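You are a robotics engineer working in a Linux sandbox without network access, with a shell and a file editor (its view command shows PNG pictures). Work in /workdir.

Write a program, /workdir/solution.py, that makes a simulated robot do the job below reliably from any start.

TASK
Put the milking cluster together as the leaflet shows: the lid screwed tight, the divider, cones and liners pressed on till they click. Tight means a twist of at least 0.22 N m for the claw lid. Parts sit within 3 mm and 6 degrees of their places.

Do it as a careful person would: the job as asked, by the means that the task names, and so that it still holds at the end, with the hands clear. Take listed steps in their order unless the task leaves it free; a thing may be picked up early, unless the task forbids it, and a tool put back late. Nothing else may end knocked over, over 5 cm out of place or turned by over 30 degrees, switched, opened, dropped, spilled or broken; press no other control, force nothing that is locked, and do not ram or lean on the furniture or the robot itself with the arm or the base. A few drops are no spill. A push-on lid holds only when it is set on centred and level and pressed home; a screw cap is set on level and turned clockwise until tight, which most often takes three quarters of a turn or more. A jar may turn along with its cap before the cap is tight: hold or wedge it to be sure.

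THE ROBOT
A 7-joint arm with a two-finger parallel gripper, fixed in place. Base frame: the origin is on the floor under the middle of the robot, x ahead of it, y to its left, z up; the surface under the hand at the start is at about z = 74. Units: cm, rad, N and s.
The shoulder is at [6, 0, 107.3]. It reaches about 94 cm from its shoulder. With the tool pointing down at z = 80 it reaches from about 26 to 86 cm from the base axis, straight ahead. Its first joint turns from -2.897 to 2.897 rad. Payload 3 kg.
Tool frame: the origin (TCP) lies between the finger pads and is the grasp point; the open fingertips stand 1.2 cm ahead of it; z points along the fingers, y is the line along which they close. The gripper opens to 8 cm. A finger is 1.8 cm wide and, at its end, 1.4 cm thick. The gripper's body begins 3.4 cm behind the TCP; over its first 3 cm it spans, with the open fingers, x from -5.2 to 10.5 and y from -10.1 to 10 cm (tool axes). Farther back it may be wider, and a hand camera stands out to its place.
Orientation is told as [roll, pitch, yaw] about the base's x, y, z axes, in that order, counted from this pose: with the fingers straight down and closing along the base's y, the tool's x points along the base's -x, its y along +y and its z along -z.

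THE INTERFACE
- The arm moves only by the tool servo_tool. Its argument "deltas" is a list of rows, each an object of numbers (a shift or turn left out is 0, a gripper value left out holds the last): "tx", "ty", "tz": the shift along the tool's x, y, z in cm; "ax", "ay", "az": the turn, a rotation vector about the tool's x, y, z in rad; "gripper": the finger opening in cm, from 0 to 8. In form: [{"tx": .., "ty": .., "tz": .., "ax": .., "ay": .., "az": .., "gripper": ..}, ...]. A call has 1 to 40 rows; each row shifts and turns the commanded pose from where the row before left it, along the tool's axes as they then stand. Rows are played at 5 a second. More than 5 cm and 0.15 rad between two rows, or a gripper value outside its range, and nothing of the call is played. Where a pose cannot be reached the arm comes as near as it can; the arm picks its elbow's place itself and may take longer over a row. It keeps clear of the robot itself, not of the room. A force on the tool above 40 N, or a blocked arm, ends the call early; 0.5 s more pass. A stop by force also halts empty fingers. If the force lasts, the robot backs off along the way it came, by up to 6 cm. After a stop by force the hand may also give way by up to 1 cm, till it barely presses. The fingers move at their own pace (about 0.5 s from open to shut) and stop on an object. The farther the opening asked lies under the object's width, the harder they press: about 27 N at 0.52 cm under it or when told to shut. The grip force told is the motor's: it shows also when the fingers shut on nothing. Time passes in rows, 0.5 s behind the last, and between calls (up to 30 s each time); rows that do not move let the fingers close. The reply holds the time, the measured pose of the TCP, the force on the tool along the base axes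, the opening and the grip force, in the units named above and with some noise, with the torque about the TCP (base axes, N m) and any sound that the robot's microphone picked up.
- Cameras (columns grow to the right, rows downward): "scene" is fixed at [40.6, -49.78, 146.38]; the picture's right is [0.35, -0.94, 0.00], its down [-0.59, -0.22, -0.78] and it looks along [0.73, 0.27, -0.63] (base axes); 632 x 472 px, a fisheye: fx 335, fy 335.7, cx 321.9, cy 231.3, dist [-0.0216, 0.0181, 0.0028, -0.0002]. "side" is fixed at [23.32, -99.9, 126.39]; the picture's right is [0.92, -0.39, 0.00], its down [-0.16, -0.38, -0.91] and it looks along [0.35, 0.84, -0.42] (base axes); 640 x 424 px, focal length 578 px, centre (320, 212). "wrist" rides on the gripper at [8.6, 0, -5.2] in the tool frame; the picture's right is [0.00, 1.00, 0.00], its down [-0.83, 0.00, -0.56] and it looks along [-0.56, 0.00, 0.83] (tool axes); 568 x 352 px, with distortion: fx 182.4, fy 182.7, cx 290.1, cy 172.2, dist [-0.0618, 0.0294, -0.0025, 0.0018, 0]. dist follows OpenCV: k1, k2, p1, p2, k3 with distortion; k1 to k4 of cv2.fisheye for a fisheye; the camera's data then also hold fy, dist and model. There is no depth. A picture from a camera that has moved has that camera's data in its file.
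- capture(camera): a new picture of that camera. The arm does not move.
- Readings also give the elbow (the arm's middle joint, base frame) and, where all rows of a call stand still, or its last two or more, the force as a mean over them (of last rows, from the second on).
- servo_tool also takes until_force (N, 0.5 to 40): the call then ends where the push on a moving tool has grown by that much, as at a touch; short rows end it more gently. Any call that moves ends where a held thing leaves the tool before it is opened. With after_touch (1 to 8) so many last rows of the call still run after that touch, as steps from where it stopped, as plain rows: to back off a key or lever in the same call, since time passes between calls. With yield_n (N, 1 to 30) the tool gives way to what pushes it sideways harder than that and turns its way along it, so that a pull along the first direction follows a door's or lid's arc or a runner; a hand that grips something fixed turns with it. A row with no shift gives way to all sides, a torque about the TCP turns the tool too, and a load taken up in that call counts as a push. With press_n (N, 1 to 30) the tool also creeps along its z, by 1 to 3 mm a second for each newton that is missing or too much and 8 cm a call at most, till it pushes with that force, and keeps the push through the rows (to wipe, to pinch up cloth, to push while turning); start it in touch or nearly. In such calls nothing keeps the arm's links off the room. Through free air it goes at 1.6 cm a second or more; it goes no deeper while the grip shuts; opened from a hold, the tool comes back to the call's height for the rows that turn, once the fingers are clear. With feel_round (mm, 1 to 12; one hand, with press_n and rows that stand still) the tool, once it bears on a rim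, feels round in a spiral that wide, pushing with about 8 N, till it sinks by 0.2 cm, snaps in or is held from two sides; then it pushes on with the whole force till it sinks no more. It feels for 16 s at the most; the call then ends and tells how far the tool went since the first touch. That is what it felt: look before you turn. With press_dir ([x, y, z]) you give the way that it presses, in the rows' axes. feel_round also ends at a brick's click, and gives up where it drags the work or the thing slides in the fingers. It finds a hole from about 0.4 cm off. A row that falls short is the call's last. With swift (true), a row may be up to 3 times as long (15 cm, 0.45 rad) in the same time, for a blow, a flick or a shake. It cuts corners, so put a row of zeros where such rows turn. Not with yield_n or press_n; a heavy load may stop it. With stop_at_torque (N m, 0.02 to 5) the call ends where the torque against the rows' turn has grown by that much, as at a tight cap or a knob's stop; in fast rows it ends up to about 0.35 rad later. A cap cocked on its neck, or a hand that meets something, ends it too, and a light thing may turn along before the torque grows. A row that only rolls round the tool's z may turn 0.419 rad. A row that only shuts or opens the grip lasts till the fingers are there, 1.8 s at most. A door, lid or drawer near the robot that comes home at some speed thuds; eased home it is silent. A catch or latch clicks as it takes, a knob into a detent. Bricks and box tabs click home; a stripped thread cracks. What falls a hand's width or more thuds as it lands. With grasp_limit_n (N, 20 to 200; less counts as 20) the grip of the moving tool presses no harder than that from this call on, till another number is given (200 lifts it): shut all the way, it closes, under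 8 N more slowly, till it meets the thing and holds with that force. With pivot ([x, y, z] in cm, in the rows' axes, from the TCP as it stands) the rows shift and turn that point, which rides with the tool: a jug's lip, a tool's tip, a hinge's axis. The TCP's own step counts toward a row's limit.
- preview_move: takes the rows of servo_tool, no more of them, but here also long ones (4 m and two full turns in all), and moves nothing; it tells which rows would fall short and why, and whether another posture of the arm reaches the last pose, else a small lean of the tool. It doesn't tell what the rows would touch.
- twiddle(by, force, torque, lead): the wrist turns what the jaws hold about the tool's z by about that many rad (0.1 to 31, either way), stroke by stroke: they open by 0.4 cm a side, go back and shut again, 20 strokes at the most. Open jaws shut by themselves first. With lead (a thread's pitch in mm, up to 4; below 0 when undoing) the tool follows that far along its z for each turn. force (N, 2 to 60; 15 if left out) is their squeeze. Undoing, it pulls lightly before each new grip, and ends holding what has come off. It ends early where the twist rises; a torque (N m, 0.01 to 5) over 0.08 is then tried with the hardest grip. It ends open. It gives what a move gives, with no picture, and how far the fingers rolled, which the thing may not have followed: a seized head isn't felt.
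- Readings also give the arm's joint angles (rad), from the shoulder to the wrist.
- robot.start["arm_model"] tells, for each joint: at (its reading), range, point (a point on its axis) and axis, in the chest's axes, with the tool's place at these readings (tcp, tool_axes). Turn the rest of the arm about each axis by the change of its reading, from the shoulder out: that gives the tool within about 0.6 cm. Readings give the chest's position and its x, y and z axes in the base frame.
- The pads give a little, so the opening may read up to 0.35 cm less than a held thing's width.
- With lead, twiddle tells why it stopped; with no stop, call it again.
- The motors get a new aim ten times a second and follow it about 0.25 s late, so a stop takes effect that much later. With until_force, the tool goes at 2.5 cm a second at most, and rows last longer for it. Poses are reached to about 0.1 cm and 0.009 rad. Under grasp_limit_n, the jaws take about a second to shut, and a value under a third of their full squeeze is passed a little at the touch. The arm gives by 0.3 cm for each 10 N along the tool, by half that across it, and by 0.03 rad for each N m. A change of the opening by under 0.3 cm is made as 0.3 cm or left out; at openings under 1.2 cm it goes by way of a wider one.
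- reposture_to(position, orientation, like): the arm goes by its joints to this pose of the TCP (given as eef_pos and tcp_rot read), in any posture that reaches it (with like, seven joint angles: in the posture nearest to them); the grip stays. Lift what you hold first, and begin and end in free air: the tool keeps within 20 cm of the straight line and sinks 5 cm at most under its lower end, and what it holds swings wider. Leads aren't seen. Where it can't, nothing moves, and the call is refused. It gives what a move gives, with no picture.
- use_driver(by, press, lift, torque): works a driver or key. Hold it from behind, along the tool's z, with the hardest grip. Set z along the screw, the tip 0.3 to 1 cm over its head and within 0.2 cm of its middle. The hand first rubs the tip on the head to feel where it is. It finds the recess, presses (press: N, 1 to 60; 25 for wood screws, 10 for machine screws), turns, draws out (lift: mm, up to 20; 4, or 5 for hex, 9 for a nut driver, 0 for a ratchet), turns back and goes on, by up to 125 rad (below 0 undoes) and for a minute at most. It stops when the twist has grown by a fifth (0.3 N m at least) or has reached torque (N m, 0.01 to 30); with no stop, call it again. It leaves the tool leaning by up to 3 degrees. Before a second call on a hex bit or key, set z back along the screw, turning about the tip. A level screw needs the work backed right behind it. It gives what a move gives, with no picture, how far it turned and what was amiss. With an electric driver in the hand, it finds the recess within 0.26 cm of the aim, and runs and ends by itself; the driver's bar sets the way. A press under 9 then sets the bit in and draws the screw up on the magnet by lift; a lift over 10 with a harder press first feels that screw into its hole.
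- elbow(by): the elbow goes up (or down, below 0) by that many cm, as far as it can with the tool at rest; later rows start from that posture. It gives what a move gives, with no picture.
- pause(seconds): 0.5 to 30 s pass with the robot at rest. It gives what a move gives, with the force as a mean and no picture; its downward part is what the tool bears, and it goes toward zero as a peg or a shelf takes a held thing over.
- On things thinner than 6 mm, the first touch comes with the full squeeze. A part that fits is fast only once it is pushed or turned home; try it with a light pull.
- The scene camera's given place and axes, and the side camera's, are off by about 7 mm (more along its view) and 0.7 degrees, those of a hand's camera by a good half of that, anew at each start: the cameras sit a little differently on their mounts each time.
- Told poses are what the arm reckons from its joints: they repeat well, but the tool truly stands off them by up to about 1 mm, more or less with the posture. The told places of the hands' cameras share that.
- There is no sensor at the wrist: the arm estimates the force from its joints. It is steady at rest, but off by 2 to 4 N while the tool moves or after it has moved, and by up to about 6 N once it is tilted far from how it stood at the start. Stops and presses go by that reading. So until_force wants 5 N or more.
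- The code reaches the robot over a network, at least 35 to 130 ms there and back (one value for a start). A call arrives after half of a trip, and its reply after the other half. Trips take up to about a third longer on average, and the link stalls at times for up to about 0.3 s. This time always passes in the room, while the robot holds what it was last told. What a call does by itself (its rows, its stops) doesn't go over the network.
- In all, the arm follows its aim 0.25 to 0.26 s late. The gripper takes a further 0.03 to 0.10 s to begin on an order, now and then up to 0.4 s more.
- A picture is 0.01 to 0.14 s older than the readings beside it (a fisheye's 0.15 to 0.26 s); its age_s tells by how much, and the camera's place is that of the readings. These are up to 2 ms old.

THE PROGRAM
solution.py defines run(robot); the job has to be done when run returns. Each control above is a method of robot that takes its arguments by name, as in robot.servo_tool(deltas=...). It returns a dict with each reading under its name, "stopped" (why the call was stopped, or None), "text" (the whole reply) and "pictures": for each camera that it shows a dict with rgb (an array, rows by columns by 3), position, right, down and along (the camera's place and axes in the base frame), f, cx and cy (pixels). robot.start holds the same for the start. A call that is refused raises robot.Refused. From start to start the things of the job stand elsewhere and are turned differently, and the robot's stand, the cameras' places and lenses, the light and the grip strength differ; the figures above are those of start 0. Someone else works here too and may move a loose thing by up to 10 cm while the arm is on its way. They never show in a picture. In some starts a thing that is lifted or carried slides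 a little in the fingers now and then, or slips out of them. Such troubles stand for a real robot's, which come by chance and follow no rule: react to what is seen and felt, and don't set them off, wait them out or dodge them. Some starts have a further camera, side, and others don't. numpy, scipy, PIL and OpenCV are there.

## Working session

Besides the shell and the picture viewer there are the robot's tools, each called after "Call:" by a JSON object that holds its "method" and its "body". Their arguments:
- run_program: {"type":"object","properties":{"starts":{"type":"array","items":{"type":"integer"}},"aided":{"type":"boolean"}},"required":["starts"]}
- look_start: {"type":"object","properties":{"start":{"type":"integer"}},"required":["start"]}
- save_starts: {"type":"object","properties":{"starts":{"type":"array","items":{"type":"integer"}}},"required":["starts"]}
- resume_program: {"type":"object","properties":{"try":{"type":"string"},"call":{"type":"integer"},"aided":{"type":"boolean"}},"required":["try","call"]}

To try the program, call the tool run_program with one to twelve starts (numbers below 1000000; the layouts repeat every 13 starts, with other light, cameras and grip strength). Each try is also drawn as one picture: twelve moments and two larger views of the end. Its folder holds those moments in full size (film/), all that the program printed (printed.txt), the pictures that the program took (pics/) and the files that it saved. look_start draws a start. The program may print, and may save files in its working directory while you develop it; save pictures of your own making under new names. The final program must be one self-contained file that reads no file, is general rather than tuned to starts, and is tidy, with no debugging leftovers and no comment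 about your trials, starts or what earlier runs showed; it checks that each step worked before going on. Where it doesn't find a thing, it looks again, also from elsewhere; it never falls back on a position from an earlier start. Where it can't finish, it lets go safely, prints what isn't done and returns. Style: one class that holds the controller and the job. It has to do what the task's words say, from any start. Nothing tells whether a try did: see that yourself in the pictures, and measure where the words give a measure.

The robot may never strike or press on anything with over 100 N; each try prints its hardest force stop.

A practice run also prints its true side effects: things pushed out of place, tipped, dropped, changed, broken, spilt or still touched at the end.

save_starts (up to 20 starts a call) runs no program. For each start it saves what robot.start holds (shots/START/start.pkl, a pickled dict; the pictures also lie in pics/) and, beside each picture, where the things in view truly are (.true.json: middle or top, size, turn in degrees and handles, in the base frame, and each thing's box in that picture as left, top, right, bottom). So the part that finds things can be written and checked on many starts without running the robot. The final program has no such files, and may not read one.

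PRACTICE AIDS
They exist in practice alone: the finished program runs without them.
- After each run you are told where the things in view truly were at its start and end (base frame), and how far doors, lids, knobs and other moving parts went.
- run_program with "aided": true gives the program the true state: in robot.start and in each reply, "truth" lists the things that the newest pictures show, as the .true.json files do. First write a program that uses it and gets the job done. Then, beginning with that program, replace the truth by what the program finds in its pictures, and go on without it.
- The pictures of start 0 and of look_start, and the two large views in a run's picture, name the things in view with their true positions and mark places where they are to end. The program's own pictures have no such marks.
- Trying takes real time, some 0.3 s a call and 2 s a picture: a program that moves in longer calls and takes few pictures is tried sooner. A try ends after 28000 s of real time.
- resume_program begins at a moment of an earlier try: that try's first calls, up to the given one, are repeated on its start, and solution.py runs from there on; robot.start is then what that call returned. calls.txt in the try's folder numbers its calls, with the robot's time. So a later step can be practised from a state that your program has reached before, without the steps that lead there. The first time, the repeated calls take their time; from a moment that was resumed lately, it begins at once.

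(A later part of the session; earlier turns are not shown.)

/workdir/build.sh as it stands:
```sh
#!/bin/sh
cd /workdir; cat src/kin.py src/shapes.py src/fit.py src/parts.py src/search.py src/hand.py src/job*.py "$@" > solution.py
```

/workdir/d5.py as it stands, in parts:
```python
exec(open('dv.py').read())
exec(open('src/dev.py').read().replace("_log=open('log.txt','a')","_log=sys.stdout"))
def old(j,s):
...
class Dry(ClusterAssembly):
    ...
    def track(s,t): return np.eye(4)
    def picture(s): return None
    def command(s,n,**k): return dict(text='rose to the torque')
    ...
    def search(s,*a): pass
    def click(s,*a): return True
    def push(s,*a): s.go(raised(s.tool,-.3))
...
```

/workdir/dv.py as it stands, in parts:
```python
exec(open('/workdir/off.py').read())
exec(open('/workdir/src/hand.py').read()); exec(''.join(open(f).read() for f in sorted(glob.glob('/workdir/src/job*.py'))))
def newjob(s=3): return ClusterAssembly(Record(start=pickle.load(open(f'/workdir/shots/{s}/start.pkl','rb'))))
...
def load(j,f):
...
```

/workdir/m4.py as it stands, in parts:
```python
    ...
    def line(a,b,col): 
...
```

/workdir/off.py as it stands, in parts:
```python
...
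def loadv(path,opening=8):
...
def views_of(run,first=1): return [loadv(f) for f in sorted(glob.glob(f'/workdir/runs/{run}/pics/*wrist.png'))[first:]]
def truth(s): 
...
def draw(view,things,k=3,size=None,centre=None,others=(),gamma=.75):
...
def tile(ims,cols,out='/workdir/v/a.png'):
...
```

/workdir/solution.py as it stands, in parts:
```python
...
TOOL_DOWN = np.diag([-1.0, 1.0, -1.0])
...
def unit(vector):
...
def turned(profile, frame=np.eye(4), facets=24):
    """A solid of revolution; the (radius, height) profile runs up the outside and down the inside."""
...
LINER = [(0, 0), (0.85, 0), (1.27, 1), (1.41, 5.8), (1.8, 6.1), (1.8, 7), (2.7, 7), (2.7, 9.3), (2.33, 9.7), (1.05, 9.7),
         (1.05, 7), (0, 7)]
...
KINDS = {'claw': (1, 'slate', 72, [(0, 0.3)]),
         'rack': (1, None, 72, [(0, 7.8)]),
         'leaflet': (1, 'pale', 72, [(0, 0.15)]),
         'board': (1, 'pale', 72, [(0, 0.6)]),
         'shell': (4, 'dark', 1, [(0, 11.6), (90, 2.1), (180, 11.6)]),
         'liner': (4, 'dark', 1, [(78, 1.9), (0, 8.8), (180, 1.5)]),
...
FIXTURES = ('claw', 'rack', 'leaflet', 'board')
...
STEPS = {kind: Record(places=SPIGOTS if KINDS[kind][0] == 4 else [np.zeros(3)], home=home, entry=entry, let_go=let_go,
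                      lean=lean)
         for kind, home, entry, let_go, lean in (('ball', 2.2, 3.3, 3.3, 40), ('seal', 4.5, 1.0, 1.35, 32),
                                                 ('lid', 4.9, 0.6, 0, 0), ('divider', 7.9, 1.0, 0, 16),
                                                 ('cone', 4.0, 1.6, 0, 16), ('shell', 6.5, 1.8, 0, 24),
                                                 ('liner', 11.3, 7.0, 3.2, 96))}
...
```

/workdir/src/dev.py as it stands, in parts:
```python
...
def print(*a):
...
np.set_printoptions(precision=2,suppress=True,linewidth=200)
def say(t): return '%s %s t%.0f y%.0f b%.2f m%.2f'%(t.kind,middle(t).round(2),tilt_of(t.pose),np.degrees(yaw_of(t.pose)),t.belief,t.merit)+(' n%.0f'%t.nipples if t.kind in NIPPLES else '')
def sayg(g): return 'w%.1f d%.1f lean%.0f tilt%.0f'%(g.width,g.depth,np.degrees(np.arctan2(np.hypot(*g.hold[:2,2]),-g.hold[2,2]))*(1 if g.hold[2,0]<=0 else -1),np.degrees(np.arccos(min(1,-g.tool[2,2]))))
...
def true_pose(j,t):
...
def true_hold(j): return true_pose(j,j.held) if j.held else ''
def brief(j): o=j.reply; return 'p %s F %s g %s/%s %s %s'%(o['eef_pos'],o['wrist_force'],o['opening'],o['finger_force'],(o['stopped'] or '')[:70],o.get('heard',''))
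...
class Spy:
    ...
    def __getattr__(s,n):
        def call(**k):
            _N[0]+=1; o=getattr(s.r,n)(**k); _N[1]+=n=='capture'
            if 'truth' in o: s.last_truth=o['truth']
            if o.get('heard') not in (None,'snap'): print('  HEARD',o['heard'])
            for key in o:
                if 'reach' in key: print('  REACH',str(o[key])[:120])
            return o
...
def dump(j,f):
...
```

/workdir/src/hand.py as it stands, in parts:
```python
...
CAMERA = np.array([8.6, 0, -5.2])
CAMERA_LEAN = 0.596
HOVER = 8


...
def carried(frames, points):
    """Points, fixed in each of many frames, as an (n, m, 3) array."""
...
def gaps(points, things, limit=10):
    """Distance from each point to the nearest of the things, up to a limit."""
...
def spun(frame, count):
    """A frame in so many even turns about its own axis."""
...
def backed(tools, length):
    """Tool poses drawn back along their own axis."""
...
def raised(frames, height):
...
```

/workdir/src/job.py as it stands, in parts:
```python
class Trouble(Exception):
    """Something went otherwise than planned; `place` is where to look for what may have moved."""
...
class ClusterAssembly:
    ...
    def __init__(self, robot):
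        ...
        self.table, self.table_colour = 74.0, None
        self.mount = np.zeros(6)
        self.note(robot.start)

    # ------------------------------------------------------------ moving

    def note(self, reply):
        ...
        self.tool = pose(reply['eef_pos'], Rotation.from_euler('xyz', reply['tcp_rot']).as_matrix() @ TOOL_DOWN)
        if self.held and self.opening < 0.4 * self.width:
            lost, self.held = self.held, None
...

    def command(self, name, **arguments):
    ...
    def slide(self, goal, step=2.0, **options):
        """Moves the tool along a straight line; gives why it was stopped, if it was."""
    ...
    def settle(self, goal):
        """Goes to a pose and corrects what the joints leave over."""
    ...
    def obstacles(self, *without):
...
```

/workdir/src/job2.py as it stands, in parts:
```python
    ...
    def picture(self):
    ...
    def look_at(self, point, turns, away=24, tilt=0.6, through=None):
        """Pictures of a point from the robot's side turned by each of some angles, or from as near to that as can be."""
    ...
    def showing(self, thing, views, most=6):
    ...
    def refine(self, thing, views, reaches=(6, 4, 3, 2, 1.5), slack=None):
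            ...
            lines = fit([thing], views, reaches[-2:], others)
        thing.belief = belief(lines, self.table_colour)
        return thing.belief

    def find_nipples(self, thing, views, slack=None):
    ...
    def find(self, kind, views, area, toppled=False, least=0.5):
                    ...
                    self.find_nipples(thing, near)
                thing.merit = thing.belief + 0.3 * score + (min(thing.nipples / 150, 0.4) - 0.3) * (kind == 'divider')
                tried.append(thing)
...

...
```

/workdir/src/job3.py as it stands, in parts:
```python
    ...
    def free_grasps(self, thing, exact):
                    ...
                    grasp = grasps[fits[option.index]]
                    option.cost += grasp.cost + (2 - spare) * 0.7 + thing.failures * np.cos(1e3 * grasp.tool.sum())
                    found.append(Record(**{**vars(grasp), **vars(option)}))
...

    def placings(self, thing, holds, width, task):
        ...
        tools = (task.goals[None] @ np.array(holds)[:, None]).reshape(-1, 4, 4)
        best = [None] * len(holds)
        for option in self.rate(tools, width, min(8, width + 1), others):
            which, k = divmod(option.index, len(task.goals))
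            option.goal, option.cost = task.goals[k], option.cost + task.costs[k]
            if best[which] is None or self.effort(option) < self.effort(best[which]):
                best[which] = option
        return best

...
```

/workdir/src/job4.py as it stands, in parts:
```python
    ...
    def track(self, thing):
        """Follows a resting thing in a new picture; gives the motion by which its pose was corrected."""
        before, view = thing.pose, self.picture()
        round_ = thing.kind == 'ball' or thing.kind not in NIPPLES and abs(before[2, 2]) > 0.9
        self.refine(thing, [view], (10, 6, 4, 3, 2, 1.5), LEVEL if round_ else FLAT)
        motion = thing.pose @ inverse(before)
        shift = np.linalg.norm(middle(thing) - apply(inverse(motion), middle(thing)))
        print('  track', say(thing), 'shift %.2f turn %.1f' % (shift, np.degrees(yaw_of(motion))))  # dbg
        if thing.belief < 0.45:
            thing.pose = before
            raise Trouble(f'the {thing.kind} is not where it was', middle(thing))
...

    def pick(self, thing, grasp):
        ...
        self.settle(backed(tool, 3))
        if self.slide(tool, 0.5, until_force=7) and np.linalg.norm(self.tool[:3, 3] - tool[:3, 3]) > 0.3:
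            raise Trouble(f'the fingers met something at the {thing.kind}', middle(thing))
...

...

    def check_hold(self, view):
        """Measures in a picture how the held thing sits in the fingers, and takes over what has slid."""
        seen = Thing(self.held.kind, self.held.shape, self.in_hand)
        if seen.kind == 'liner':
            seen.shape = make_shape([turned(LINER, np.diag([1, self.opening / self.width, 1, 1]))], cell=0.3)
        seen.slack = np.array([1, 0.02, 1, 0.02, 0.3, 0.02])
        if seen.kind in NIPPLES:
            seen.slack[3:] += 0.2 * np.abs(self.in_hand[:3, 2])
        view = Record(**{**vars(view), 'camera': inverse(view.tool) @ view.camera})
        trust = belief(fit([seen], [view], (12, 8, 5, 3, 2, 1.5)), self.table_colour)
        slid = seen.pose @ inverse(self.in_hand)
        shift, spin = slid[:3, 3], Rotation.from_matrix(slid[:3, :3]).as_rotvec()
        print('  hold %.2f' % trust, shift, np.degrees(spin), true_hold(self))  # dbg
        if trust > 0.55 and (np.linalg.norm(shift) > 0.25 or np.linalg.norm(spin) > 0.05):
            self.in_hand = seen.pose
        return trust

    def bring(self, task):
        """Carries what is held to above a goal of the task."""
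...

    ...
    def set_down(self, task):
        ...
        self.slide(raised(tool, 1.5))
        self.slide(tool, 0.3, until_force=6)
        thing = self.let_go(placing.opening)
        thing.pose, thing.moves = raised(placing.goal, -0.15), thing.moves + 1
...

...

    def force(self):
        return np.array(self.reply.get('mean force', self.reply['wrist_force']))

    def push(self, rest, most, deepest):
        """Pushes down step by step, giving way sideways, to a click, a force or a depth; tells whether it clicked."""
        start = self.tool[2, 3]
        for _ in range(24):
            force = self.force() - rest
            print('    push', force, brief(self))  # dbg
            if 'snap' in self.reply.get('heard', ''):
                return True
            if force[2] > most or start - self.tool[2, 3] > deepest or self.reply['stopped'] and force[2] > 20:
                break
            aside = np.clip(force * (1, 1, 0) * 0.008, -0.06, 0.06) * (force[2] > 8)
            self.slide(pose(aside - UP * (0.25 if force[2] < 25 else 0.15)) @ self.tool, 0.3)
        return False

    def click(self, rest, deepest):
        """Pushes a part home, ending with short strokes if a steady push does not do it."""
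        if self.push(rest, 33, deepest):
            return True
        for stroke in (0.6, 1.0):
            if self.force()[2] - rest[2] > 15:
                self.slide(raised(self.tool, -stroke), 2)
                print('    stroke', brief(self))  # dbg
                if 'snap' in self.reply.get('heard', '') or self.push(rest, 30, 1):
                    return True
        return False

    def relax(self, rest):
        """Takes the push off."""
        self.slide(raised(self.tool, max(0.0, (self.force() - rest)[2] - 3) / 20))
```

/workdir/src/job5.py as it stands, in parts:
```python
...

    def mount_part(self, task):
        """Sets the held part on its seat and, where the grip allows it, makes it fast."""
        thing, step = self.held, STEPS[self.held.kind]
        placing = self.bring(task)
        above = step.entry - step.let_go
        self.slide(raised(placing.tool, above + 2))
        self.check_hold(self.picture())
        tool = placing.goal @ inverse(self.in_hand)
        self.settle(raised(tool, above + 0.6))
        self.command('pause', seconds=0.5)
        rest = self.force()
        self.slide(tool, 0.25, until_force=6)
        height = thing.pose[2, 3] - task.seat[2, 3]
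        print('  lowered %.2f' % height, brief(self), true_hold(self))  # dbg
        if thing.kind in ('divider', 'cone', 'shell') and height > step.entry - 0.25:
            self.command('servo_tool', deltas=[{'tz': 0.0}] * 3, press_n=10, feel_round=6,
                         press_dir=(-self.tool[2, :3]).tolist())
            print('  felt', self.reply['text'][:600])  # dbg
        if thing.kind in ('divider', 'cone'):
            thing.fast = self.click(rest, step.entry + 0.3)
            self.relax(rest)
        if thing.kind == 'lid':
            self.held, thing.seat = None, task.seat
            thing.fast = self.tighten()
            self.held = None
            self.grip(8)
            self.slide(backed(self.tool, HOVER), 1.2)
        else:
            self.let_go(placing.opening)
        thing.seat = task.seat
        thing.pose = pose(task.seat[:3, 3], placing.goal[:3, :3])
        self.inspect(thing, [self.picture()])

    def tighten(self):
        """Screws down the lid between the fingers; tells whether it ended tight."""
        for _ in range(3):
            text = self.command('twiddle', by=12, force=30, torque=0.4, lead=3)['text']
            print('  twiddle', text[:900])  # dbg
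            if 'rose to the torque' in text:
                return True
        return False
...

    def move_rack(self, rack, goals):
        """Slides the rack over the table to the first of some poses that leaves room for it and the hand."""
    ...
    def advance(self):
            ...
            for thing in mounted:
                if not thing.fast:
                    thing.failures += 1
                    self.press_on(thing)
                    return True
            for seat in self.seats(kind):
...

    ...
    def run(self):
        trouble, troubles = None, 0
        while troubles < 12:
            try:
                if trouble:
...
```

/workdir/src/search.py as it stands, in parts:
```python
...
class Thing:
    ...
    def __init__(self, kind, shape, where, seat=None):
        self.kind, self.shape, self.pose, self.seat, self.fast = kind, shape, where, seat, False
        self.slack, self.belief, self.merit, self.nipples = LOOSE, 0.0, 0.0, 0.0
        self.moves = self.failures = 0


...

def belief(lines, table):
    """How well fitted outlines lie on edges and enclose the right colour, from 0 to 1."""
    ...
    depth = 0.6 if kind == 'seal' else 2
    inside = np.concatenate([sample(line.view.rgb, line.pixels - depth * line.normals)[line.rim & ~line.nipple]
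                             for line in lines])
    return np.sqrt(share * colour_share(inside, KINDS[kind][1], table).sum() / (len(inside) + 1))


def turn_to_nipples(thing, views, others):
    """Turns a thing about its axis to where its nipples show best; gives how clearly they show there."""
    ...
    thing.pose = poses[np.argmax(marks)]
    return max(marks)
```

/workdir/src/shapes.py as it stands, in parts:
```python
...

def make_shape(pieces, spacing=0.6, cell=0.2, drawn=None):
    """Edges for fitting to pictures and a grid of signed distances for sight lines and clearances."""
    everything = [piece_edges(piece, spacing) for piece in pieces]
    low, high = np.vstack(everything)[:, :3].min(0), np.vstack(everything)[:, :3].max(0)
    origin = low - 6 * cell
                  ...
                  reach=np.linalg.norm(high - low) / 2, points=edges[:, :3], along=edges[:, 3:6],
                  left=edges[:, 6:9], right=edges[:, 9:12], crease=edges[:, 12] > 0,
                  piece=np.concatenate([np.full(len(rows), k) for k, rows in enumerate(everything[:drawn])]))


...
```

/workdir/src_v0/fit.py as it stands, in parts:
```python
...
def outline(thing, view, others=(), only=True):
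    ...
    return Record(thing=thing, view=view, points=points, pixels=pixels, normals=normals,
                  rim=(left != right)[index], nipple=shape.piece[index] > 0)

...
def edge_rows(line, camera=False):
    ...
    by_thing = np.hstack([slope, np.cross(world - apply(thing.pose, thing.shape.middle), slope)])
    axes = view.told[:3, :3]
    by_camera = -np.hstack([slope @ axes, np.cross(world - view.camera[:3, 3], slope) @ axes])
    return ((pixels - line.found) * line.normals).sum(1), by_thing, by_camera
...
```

View /workdir/v/a.png

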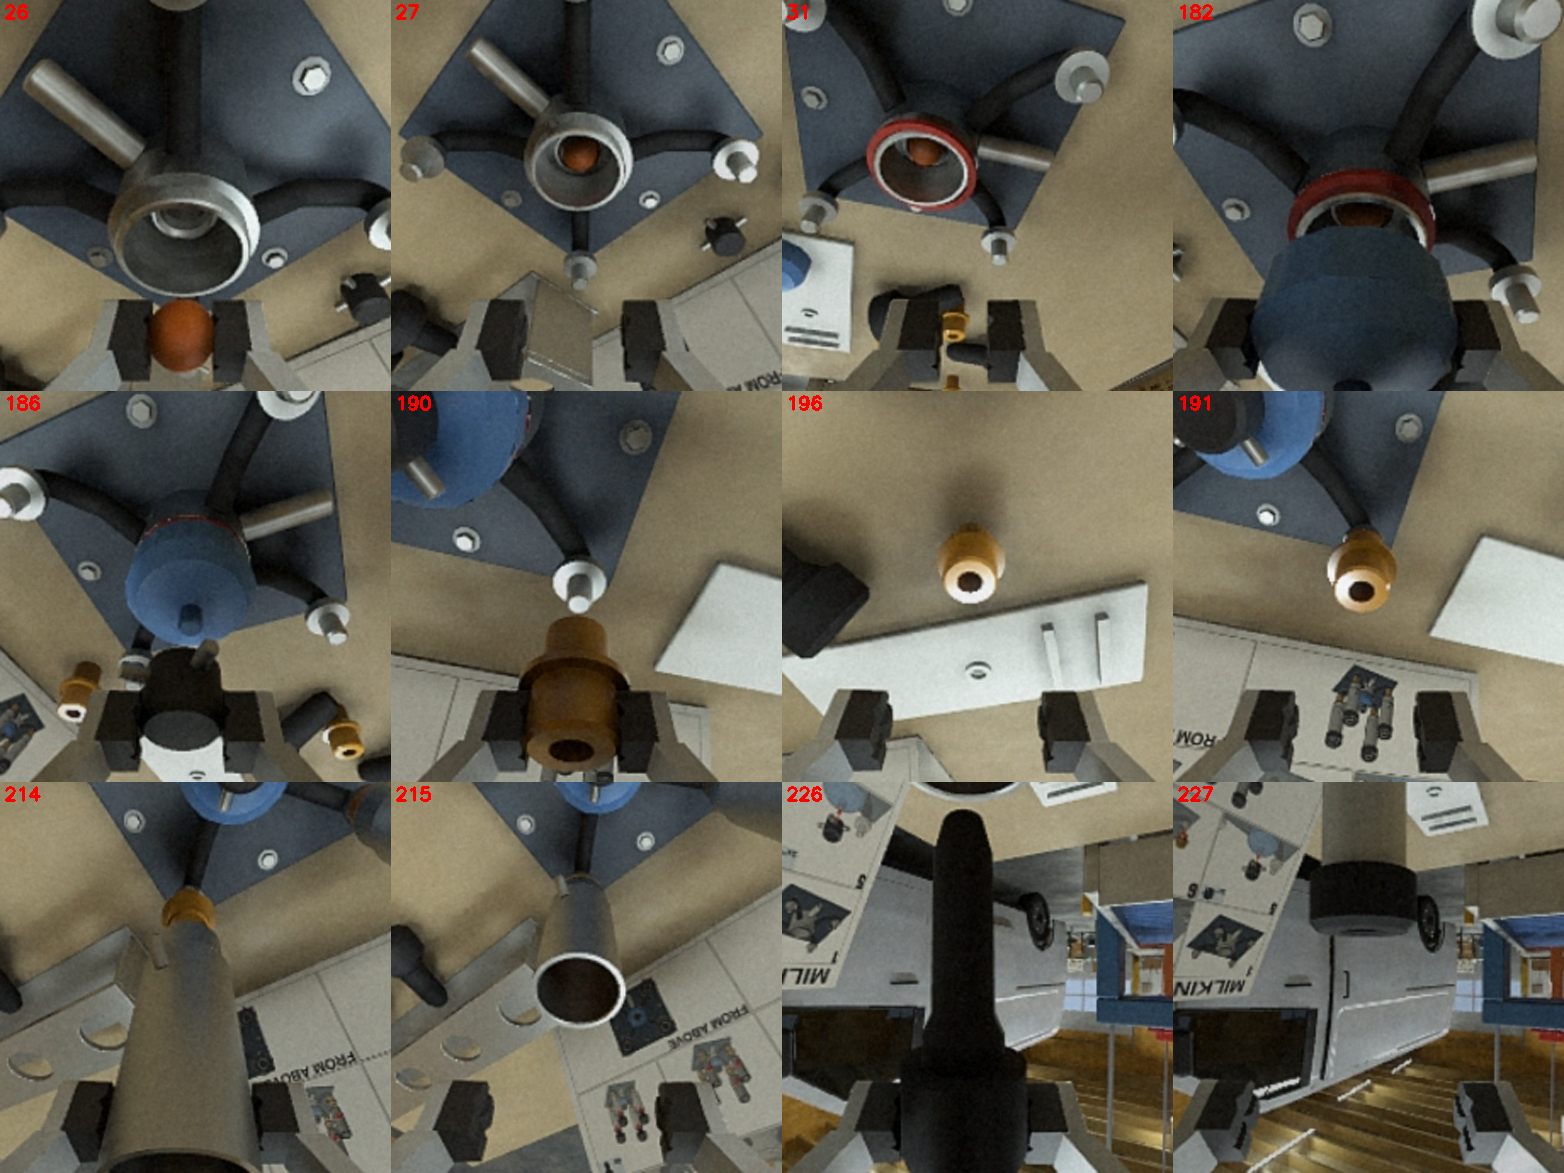

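```bash
cd /workdir && ls runs/024_start3/pics | tail -4; ls runs/024_start3 | grep -v state | head; cat > d7.py <<'EOF'
exec(open('dv.py').read())
j=newjob(); r='runs/024_start3'; f=sorted(glob.glob(r+'/pics/*wrist.png'),key=lambda s:int(os.path.basename(s).split('_')[0]))
d=pickle.load(open(r+'/state0070.pkl','rb')); ims=[]
for i,xy,z,yaw in ((211,(73.44,8.42),80.5,-91),(215,(73.44,-4.38),80.5,-102),(219,(60.64,8.42),80.5,-89),(223,(60.64,-4.38),80.5,-97),(210,(73.44,8.42),84.3,-87),(214,(73.44,-4.38),84.3,-94),(218,(60.64,8.42),84.3,-89),(222,(60.64,-4.38),84.3,-92)):
    v=loadv(f[i],5.3); mount_camera([v],d['mount']); t=Thing('shell',j.shapes['shell'],pose((*xy,z),turn(UP*np.radians(yaw-90)))); t.slack=np.array([1,1,.1,.02,.02,1e-5]); fit([t],[v])
    c=apply(t.pose,(2.5,0,4.2)); ims.append(draw(v,[t],6,60,c)); ims.append(draw(v,[],6,60,c))
tile(ims,4)
EOF
python d7.py
```

```text
977_wrist.json
977_wrist.png
993_wrist.json
993_wrist.png
calls.txt
film
film.png
log.txt
pics
printed.txt
solution.py
```

View /workdir/v/a.png

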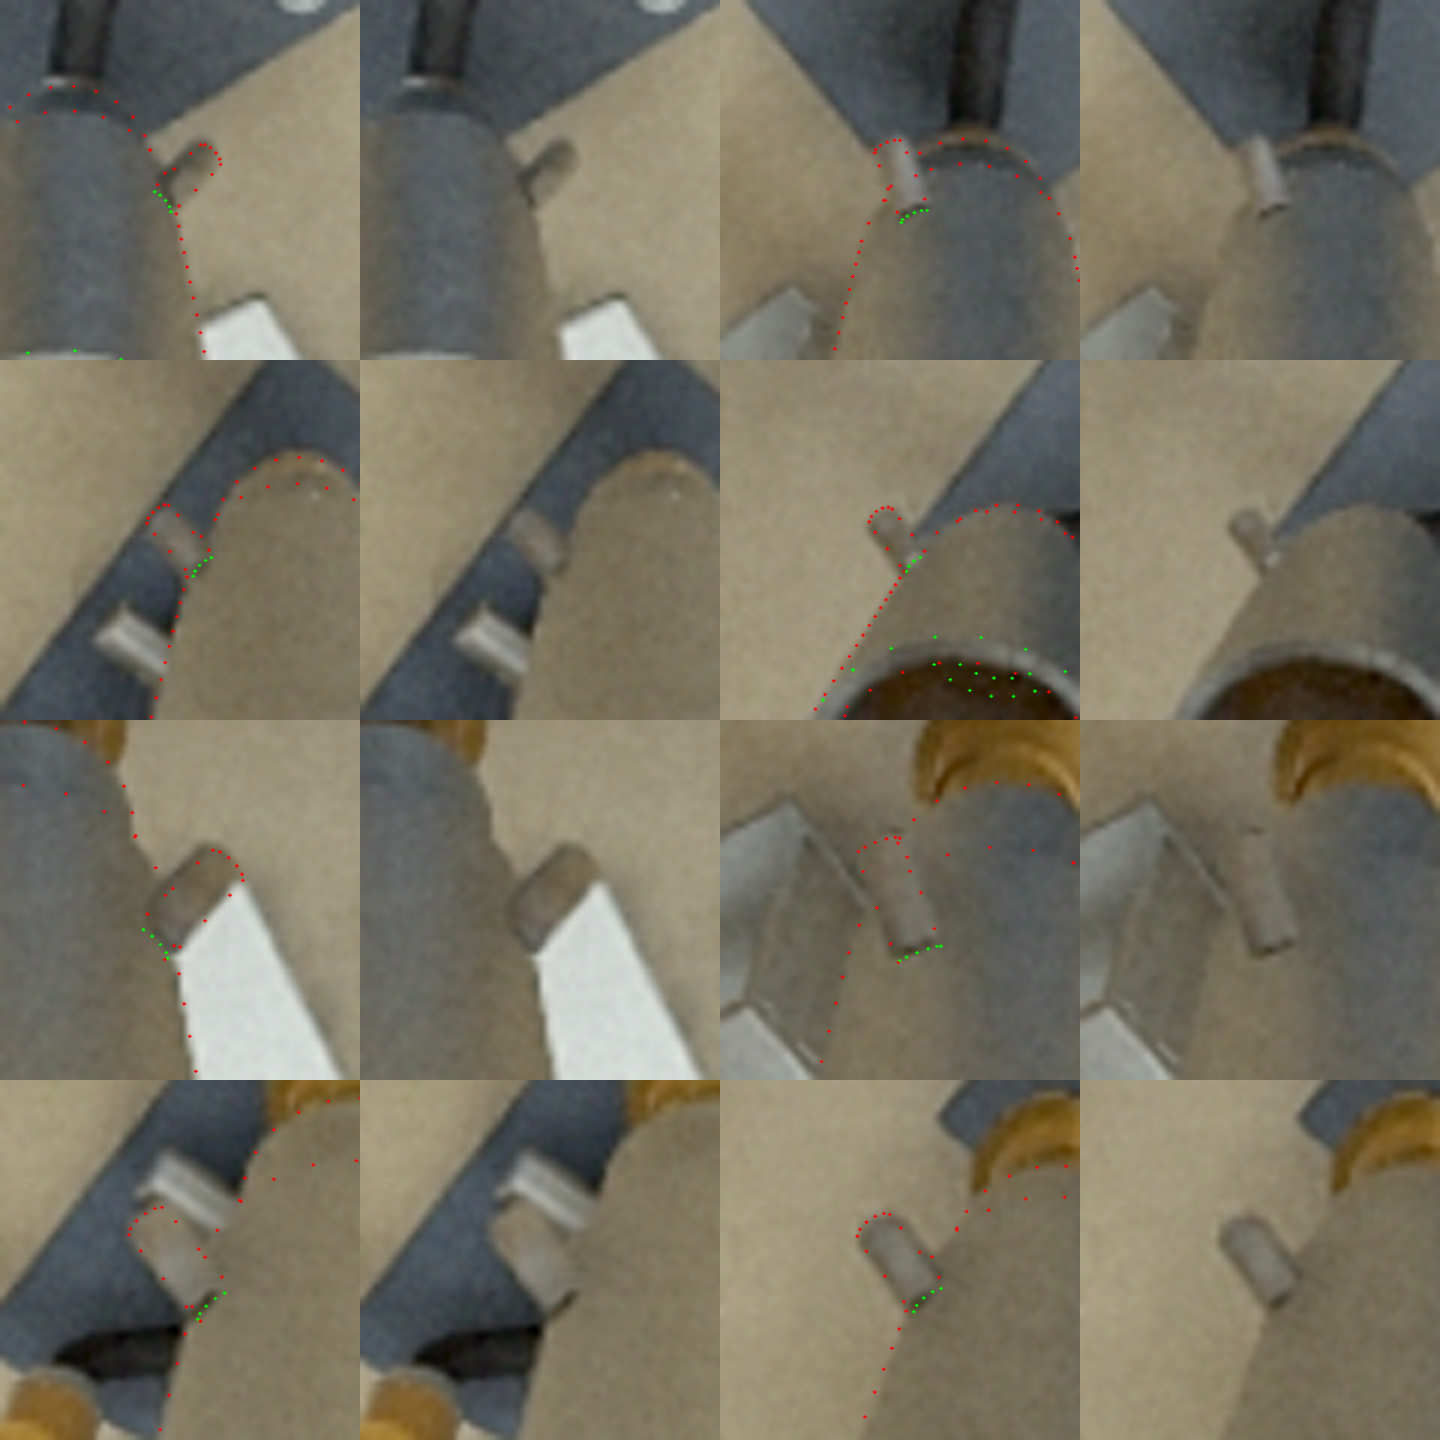

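```bash
cd /workdir && python - <<'EOF'
p='src/shapes.py'; s=open(p).read()
s=s.replace("def make_shape(pieces, spacing=0.6, cell=0.2, drawn=None):","def make_shape(pieces, spacing=0.6, cell=0.2, drawn=None):")
s=s.replace("    everything = [piece_edges(piece, spacing) for piece in pieces]\n","""    round_ = pieces[0].half is None
    everything = [piece_edges(piece, 0.15 if round_ and k else spacing) for k, piece in enumerate(pieces)]
""")
s=s.replace("crease=edges[:, 12] > 0,\n","crease=edges[:, 12] > 0, round=round_,\n")
open(p,'w').write(s)
p='src/fit.py'; s=open(p).read()
s=s.replace('''    axes = view.told[:3, :3]
''','''    if thing.shape.round:
        by_thing[:, 3:] -= np.outer(by_thing[:, 3:] @ thing.pose[:3, 2] * ~line.nipple, thing.pose[:3, 2])
    axes = view.told[:3, :3]
''')
open(p,'w').write(s)
EOF
cat > d7.py <<'EOF'
exec(open('dv.py').read())
j=newjob(); r='runs/024_start3'; f=sorted(glob.glob(r+'/pics/*wrist.png'),key=lambda s:int(os.path.basename(s).split('_')[0]))
d=pickle.load(open(r+'/state0070.pkl','rb')); ims=[]
def scan(t,V,others=(),span=.35,cap=1.5):
    start=t.pose; A=np.arange(-span,span,.0125); M=[]
    for a in A:
        t.pose=start@pose(0,turn(UP*a)); m=0
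        for v in V:
            l=outline(t,v,others,(t.shape.piece>0)&~t.shape.crease)
            g=np.linalg.norm(sample(v.tone,l.pixels+.8*l.normals)-sample(v.tone,l.pixels-.8*l.normals),axis=-1)
            m+=(np.tanh(g/cap)-.15).sum()
        M.append(m)
    t.pose=start; return np.degrees(A[ndimage.gaussian_filter1d(M,1.5).argmax()])
for i,xy,z,yaw in ((211,(73.44,8.42),80.5,-91),(215,(73.44,-4.38),80.5,-102),(219,(60.64,8.42),80.5,-89),(223,(60.64,-4.38),80.5,-97),(210,(73.44,8.42),84.3,-87),(214,(73.44,-4.38),84.3,-94),(218,(60.64,8.42),84.3,-89),(222,(60.64,-4.38),84.3,-92)):
    v=loadv(f[i],5.3); mount_camera([v],d['mount']); t=Thing('shell',j.shapes['shell'],pose((*xy,z),turn(UP*np.radians(yaw-90)))); t.slack=np.array([1,1,.1,.02,.02,1e-5]); fit([t],[v]); P=t.pose; o=[scan(t,[v],cap=c) for c in (.7,1.5,3)]
    for e in (-6,0,6):
        t.pose=P@pose(0,turn(UP*np.radians(e))); t.slack=FLAT; fit([t],[v],(4,3,2,1.5)); o.append(np.degrees(yaw_of(inverse(P)@t.pose)))
    print(i,np.round(o,1))
E=[]
for s in (0,1,2,4,5,6,7,8,9,10,11):
    V=views_of(f'022_start{s+13}'); T,j.mount,j.table_colour,_=pickle.load(open(f'v/world{s}.pkl','rb')); j.things=[Thing(t['kind'],j.shapes[t['kind']],t['pose']) for t in T]; mount_camera(V,j.mount); TR=truth(s)
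    for t in j.things:
        Q=[q for q in TR if q['name'].endswith(t.kind) and np.linalg.norm(middle(t)-q['centre'])<1.5]
        if t.kind in NIPPLES and Q:
            near=j.showing(t,V); err=lambda:np.degrees(wrapped(yaw_of(t.pose)-np.radians(Q[0]['yaw']-90),NIPPLES[t.kind])); e0=err(); j.find_nipples(t,near); e1=err()
            E.append((t.kind=='shell',e0,e1,e1+scan(t,near,j.obstacles(t)),t.nipples))
E=np.array(E)
for k in (1,0):
    for c in (1,2,3): print(k,c,np.sort(np.abs(E[E[:,0]==k,c])).round().astype(int))
    print(E[E[:,0]==k][np.abs(E[E[:,0]==k,2]).argsort(),4].round().astype(int))
EOF
timeout 500 python d7.py 2>&1 | tail -20 | cut -c1-250
```

```text
211 [1.4 1.4 2.1 1.3 1.4 2.1]
215 [ 0.   0.  -0.7 -1.7 -1.6  0.7]
219 [ 1.4  0.7  0.7 -0.2  0.1  2. ]
223 [0.7 1.4 1.4 2.  1.8 2. ]
210 [2.1 1.4 0.7 1.1 1.  1.3]
214 [-1.4 -0.7  0.  -0.7  0.2  1.7]
218 [0.  0.  0.7 0.2 0.3 0.2]
222 [0.7 0.7 0.7 1.2 1.  0.8]
1 1 [  0   0   0   0   0   0   0   1   1   1   1   1   1   1   1   1   1   1   1   1   2   2   2   2   2   2   2   2   2   2   2   2   2   2   2   2   3   3   3   3   4   9
  80 175]
1 2 [ 0  0  0  0  0  0  0  1  1  1  1  1  1  1  1  1  1  1  1  2  2  2  2  2  2  2  2  2  2  2  2  2  2  3  3  3  3  4  4  4  5  6  9 78]
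1 3 [ 0  0  0  0  0  1  1  1  1  1  1  1  1  1  1  1  1  1  1  2  2  2  2  2  2  2  2  2  2  3  3  3  3  3  4  4  4  5  5  6  6  6 10 81]
[27 40 47 47 66 64 17 19 41 53 25 62 64 29 45 93 22 31 39 22 30 12 27 19 21 44 58 66 36 25 57 22 46 66 24  8 24 29 25 45 27 -3 18 17]
0 1 [0 0 0 0 0 0 1 1 1 1 2]
0 2 [0 0 0 0 0 0 0 1 1 1 1]
0 3 [0 0 0 0 0 0 0 1 1 1 2]
[232 151 225 177 163 177 201 199 194 125 187]
```

```bash
cd /workdir && python - <<'EOF'
p='src/search.py'; s=open(p).read()
a=s.index("def belief("); b=s.index("def turn_to_nipples")
s=s[:a]+'''def judge(lines, table):
    """Notes in the thing how well its fitted outlines lie on edges and enclose the right colour, from 0 to 1."""
    thing = lines[0].thing
    agree = np.concatenate([(np.minimum(2 * line.clear, 1) * (np.abs(edge_rows(line)[0]) < 0.9))[line.rim & ~line.nipple]
                            if thing.shape.round else
                            (np.minimum(2 * line.clear, 1) * (np.abs(edge_rows(line)[0]) < 0.9))[line.rim] for line in lines])
    thing.edges = thing.tint = agree.sum() / (len(agree) + (150 if thing.kind in FIXTURES else 4))
    if len(agree) and thing.kind not in (*FIXTURES, 'shell'):
        depth = 0.6 if thing.kind == 'seal' else 2
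        inside = np.concatenate([sample(line.view.rgb, line.pixels - depth * line.normals)[line.rim & ~line.nipple]
                                 for line in lines])
        thing.tint = colour_share(inside, KINDS[thing.kind][1], table).sum() / (len(inside) + 1)
    thing.belief = np.sqrt(thing.edges * thing.tint)
    return thing.belief


'''+s[b:]
s=s.replace('''[line.rim & ~line.nipple]
                            if thing.shape.round else
                            (np.minimum(2 * line.clear, 1) * (np.abs(edge_rows(line)[0]) < 0.9))[line.rim] for line in lines])''','''[line.rim & ~line.nipple]
                            for line in lines])''')
s=s.replace("self.slack, self.belief, self.merit, self.nipples = LOOSE, 0.0, 0.0, 0.0","self.slack = LOOSE\n        self.edges = self.tint = self.belief = self.merit = self.nipples = 0.0")
s=s.replace("    return max(marks)\n","    return max(marks)\n")
open(p,'w').write(s)
p='src/fit.py'; s=open(p).read()
s=s.replace("nipple=shape.piece[index] > 0)","nipple=(shape.piece[index] > 0) & shape.round)")
open(p,'w').write(s)
p='src/job2.py'; s=open(p).read()
s=s.replace('''        thing.belief = belief(lines, self.table_colour)
        return thing.belief
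''','''        return judge(lines, self.table_colour)
''').replace("min(thing.nipples / 150, 0.4)","min(thing.nipples / 250, 0.4)")
open(p,'w').write(s)

p='src/job.py'; s=open(p).read()
s=s.replace("        self.mount = np.zeros(6)\n","        self.mount = np.zeros(6)\n        self.clicked = False\n        self.dice = np.random.default_rng(1)\n")
s=s.replace("        if self.held and self.opening <","        self.clicked |= 'snap' in reply.get('heard', '')\n        if self.held and self.opening <")
open(p,'w').write(s)

p='src/job3.py'; s=open(p).read()
s=s.replace("thing.failures * np.cos(1e3 * grasp.tool.sum())","min(thing.failures, 2) * self.dice.random()")
s=s.replace('''        best = [None] * len(holds)
''','''        best, under = [None] * len(holds), []
        if task.seat is not None:
            path = carried(np.array([raised(task.seat, height) for height in (0, 2, 4, 6)]), thing.shape.points)
            under = [other for other in others if other.seat is None and other.kind in STEPS and gaps(path, [other]).min() < 0.3]
''')
s=s.replace("            option.goal, option.cost = task.goals[k], option.cost + task.costs[k]\n","            option.goal, option.cost = task.goals[k], option.cost + task.costs[k]\n            option.blockers += [other for other in under if other not in option.blockers]\n")
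open(p,'w').write(s)

p='src/job4.py'; s=open(p).read()
s=s.replace('''        before, view = thing.pose, self.picture()
        round_ = thing.kind == 'ball' or thing.kind not in NIPPLES and abs(before[2, 2]) > 0.9
        self.refine(thing, [view], (10, 6, 4, 3, 2, 1.5), LEVEL if round_ else FLAT)
''','''        before = thing.pose
        self.refine(thing, [self.picture()], (10, 6, 4, 3, 2, 1.5), LEVEL if thing.kind == 'ball' else FLAT)
''')
s=s.replace("'shift %.2f turn %.1f' % (shift, np.degrees(yaw_of(motion))))","'shift %.2f turn %.1f' % (shift, np.degrees(yaw_of(motion))), true_pose(self, thing))")
s=s.replace("        if thing.belief < 0.45:\n            thing.pose = before","        if not in_sight(thing):\n            thing.pose = before")
s=s.replace("until_force=7) and","until_force=9) and")
a=s.index("    def check_hold("); b=s.index("    def bring(")
s=s[:a]+'''    def check_hold(self, view):
        """Measures in a picture how the held thing sits in the fingers, and takes over what has slid."""
        seen = Thing(self.held.kind, self.held.shape, self.in_hand)
        if seen.kind == 'liner':
            seen.shape = make_shape([turned(LINER, np.diag([1, self.opening / self.width, 1, 1]))], cell=0.3)
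        seen.slack = np.array([1, 0.02, 1, 0.02, 1e-5 if seen.kind == 'ball' else 0.3, 0.02])
        view = Record(**{**vars(view), 'camera': inverse(view.tool) @ view.camera})
        judge(fit([seen], [view], (12, 8, 5, 3, 2, 1.5)), self.table_colour)
        shift = seen.pose[:3, 3] - self.in_hand[:3, 3]
        sight = unit(self.in_hand[:3, 3] - CAMERA)
        across = np.linalg.norm(shift - (shift @ sight) * sight)
        spin = Rotation.from_matrix(seen.pose[:3, :3] @ self.in_hand[:3, :3].T).as_rotvec()
        print('  hold', seen.kind, 'e%.2f' % seen.edges, shift, 'across %.2f' % across, np.degrees(spin).round(1), true_hold(self))  # dbg
        if seen.edges > 0.5 and (across > 0.2 or np.linalg.norm(shift) > 0.5 or abs(spin[1]) > 0.07):
            print('  SLID')  # dbg
            self.in_hand = seen.pose

'''+s[b:]
s=s.replace("self.slide(tool, 0.3, until_force=6)\n        thing = self.let_go","self.slide(tool, 0.3, until_force=8)\n        thing = self.let_go")
a=s.index("    def force(self):")
s=s[:a]+'''    def force(self):
        return np.array(self.reply.get('mean force', self.reply['wrist_force']))

    def at_rest(self):
        """The force that the tool reads while it touches nothing; from here on, listens for a click."""
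        self.command('pause', seconds=0.5)
        self.clicked = False
        return self.force()

    def push(self, rest, most, lowest):
        """Pushes down step by step, giving way sideways, until a click, a force or a height of the tool."""
        for _ in range(30):
            force = self.force() - rest
            print('    push', force, brief(self))  # dbg
            if self.clicked or force[2] > most or self.tool[2, 3] < lowest:
                return
            aside = np.clip(force * (1, 1, 0) * 0.008, -0.06, 0.06) * (np.linalg.norm(force) > 5)
            if self.slide(pose(aside - UP * (0.25 if force[2] < 25 else 0.15)) @ self.tool, 0.3) and force[2] > 20:
                return

    def click(self, rest, lowest):
        """Pushes a part home, ending with short strokes if a steady push does not do it; tells whether it clicked."""
        self.push(rest, 33, lowest)
        for stroke in (0.6, 1.0):
            if not self.clicked and self.tool[2, 3] > lowest:
                self.slide(raised(self.tool, -stroke), 2)
                print('    stroke', brief(self))  # dbg
                self.push(rest, 30, lowest)
        self.slide(raised(self.tool, max(0.0, (self.force() - rest)[2] - 3) / 20))
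        return self.clicked
'''
open(p,'w').write(s)

p='src/search.py'; s=open(p).read()
s=s.replace("def turn_to_nipples",'''def in_sight(thing):
    """Whether a thing that was expected in a close view is there, in spite of shade and glare."""
    return thing.edges > 0.42 and thing.tint > 0.12


def turn_to_nipples''')
open(p,'w').write(s)

p='src/job5.py'; s=open(p).read()
a=s.index("    def mount_part("); b=s.index("    def move_rack(")
s=s[:a]+'''    def mount_part(self, task):
        """Sets the held part on its seat and, where the grip allows it, makes it fast."""
        thing, step = self.held, STEPS[self.held.kind]
        placing = self.bring(task)
        above = step.entry - step.let_go
        self.slide(raised(placing.tool, above + 2))
        view = self.picture()
        self.check_hold(view)
        claw = Thing('claw', self.claw.shape, self.claw.pose); claw.slack = LEVEL; judge(fit([claw], [view], (3, 2, 1.5), self.things[1:]), self.table_colour); print('  claw', claw.pose[:2, 3], (claw.pose - self.claw.pose)[:2, 3], 'e%.2f' % claw.edges)  # dbg
        tool = placing.goal @ inverse(self.in_hand)
        self.settle(raised(tool, above + 0.4))
        rest = self.at_rest()
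        if step.let_go:
            self.slide(tool, 0.3, until_force=9)
        else:
            self.push(rest, 7, tool[2, 3] - 0.3)
        print('  lowered %.2f' % (self.tool[2, 3] - tool[2, 3]), brief(self), true_hold(self))  # dbg
        if thing.kind in ('divider', 'cone', 'shell') and self.tool[2, 3] > tool[2, 3] + 0.55:
            self.command('servo_tool', deltas=[{'tz': 0.0}] * 3, press_n=10, feel_round=6,
                         press_dir=(-self.tool[2, :3]).tolist())
            print('  felt', self.reply.get('the tool went since the first touch'), brief(self))  # dbg
        if thing.kind in ('divider', 'cone'):
            thing.fast = self.click(rest, tool[2, 3] - 0.5)
        thing.seat, self.held = task.seat, None
        if thing.kind == 'lid':
            thing.fast = self.tighten()
        self.let_go(max(placing.opening, self.opening))
        self.inspect(thing)

    def tighten(self):
        """Screws down the lid between the fingers; tells whether it ended tight."""
        for _ in range(3):
            reply = self.command('twiddle', by=12, force=30, torque=0.4, lead=3)
            print('  twiddle', reply.get('fingers rolled'), brief(self))  # dbg
            if 'rose to the torque' in reply['text']:
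                return True
        return False

    def inspect(self, thing):
        """Sees how a part sits on its seat. One that sits wrongly counts as loose again, one too high as not fast."""
        kind, seat = thing.kind, thing.seat
        thing.pose = pose(seat[:3, 3], turn(UP * yaw_of(thing.pose)))
        slack = LEVEL if kind == 'ball' else LOOSE
        views = self.look_at(middle(thing), (0,), 18, 0.1) if kind == 'ball' else [self.picture()]
        if kind in ('seal', 'lid', 'shell'):
            views += self.look_at(middle(thing), (-0.6, 0.6) if kind == 'shell' else (-1.3, 1.3), 17, 0.8, thing)
        for more in ((-1.6, 0, 1.6), None):
            self.refine(thing, views, (8, 6, 4, 3, 2, 1.5), slack)
            self.find_nipples(thing, views, slack)
            off, tilt = middle(thing) - seat[:3, 3] - UP * thing.shape.middle[2], tilt_of(thing.pose)
            twist = abs(wrapped(yaw_of(inverse(seat) @ thing.pose), NIPPLES[kind])) if kind in NIPPLES else 0
            print('  inspect', say(thing), off, true_pose(self, thing))  # dbg
            there = in_sight(thing) and np.linalg.norm(off[:2]) < 0.7 and tilt < (25 if kind == 'seal' else 12)
            if not more or there and abs(off[2]) < 0.7 and (kind != 'shell' or thing.nipples > 30):
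                break
            views += self.look_at(middle(thing), more, 20, 0.6, thing)
            thing.pose = pose(seat[:3, 3], turn(UP * yaw_of(thing.pose)))
        if not there and not thing.fast:
            thing.seat = None
            raise Trouble(f'the {kind} is not on its seat', seat[:3, 3])
        if kind == 'shell' and (twist > 0.055 or off[2] > 0.4) and thing.failures < 3:
            thing.seat, thing.failures = None, thing.failures + 1
            return
        if kind in ('ball', 'shell'):
            thing.fast = True
        elif kind in ('seal', 'lid') and (off[2] > 0.28 or tilt > 5):
            thing.fast = False
        thing.pose = pose(seat[:3, 3], turn(UP * yaw_of(thing.pose)))

    def press_on(self, thing):
        """Presses a part home with the fingertips."""
        opening, top, loose = {'seal': (5.45, 0.4, 1.3), 'divider': (0.6, 2.2, 1.2), 'cone': (1.3, 4.3, 1.8),
                               'liner': (2.4, 9.7, 0.8)}[thing.kind]
        home = raised(thing.seat, top + FINGERTIP)
        tool = self.reach_down(spun(raised(home, loose), 24) @ pose(0, TOOL_DOWN), opening - 0.6, opening, thing)
        self.settle(tool)
        rest = self.at_rest()
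        if thing.kind == 'seal':
            self.push(rest, 15, home[2, 3] - 0.3)
            thing.fast = True
        else:
            thing.fast = self.click(rest, home[2, 3] - 0.5)
        print('  pressed %.2f' % (self.tool[2, 3] - home[2, 3]), thing.fast)  # dbg
        self.slide(backed(tool, HOVER), 1.2)
        self.inspect(thing)

    def screw_again(self, lid):
        """Slackens a lid that is not tight and home, and screws it down anew."""
        tool = self.reach_down(spun(raised(lid.seat, 1.7), 24) @ pose(0, TOOL_DOWN), 6, 8, lid)
        self.slide(tool, 0.5, until_force=9)
        self.command('twiddle', by=-3, force=45, lead=-3)
        lid.fast = self.tighten()
        self.let_go(8)
        self.inspect(lid)

'''+s[b:]
s=s.replace('''                if not thing.fast:
                    thing.failures += 1
                    self.press_on(thing)
''','''                if not thing.fast and thing.presses < 3:
                    thing.presses += 1
                    (self.screw_again if kind == 'lid' else self.press_on)(thing)
''')
s=s.replace("        while troubles < 12:\n","        for _ in range(90):\n            if troubles > 15:\n                break\n")
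open(p,'w').write(s)
p='src/search.py'; s=open(p).read()
s=s.replace("self.moves = self.failures = 0","self.moves = self.failures = self.presses = 0")
open(p,'w').write(s)
p='src/hand.py'; s=open(p).read()
s=s.replace("HOVER = 8\n","FINGERTIP = 1.2\nHOVER = 8\n")
open(p,'w').write(s)
p='src/dev.py'; s=open(p).read()
s=s.replace("'%s %s t%.0f y%.0f b%.2f m%.2f'%(t.kind,middle(t).round(2),tilt_of(t.pose),np.degrees(yaw_of(t.pose)),t.belief,t.merit)","'%s %s t%.0f y%.0f e%.2f c%.2f m%.2f'%(t.kind,middle(t).round(2),tilt_of(t.pose),np.degrees(yaw_of(t.pose)),t.edges,t.tint,t.merit)")
s=s.replace("""            if 'truth' in o: s.last_truth=o['truth']
""","""            if 'truth' in o: s.last_truth=o['truth']
            if n=='capture' and _J[0]:
                j=_J[0]; pickle.dump(dict(p=_N[1],truth=o.get('truth'),opening=j.opening,tool=j.tool,in_hand=j.in_hand,width=j.width,held=j.held and j.held.kind),open('shots.pkl','ab'))
""")
open(p,'w').write(s)
EOF
./build.sh src/dev.py; python -m pyflakes solution.py 2>/dev/null | head; sed -i 's/    def click(s,\*a): return True/    def click(s,*a): return True\n    def inspect(s,t): t.pose=t.seat; t.fast=True/; s/    def picture(s): return None/    def picture(s): return None\n    def look_at(s,*a): return []/' d5.py; sed -i "s/exec(''.join(open(f).read() for f in sorted(glob.glob('\/workdir\/src\/job\*.py'))))/exec(''.join(l for f in sorted(glob.glob('\/workdir\/src\/job*.py')) for l in open(f) if 'claw = Thing' not in l or '# dbg' not in l))/" dv.py; OMP_NUM_THREADS=1 timeout 200 python d5.py 3 2>&1 | tail -5 | cut -c1-200
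```

```text
== 3 t31 liner>(80,-7)(55,35) ba se li di co co co co sh sh sh sh li li li li
```

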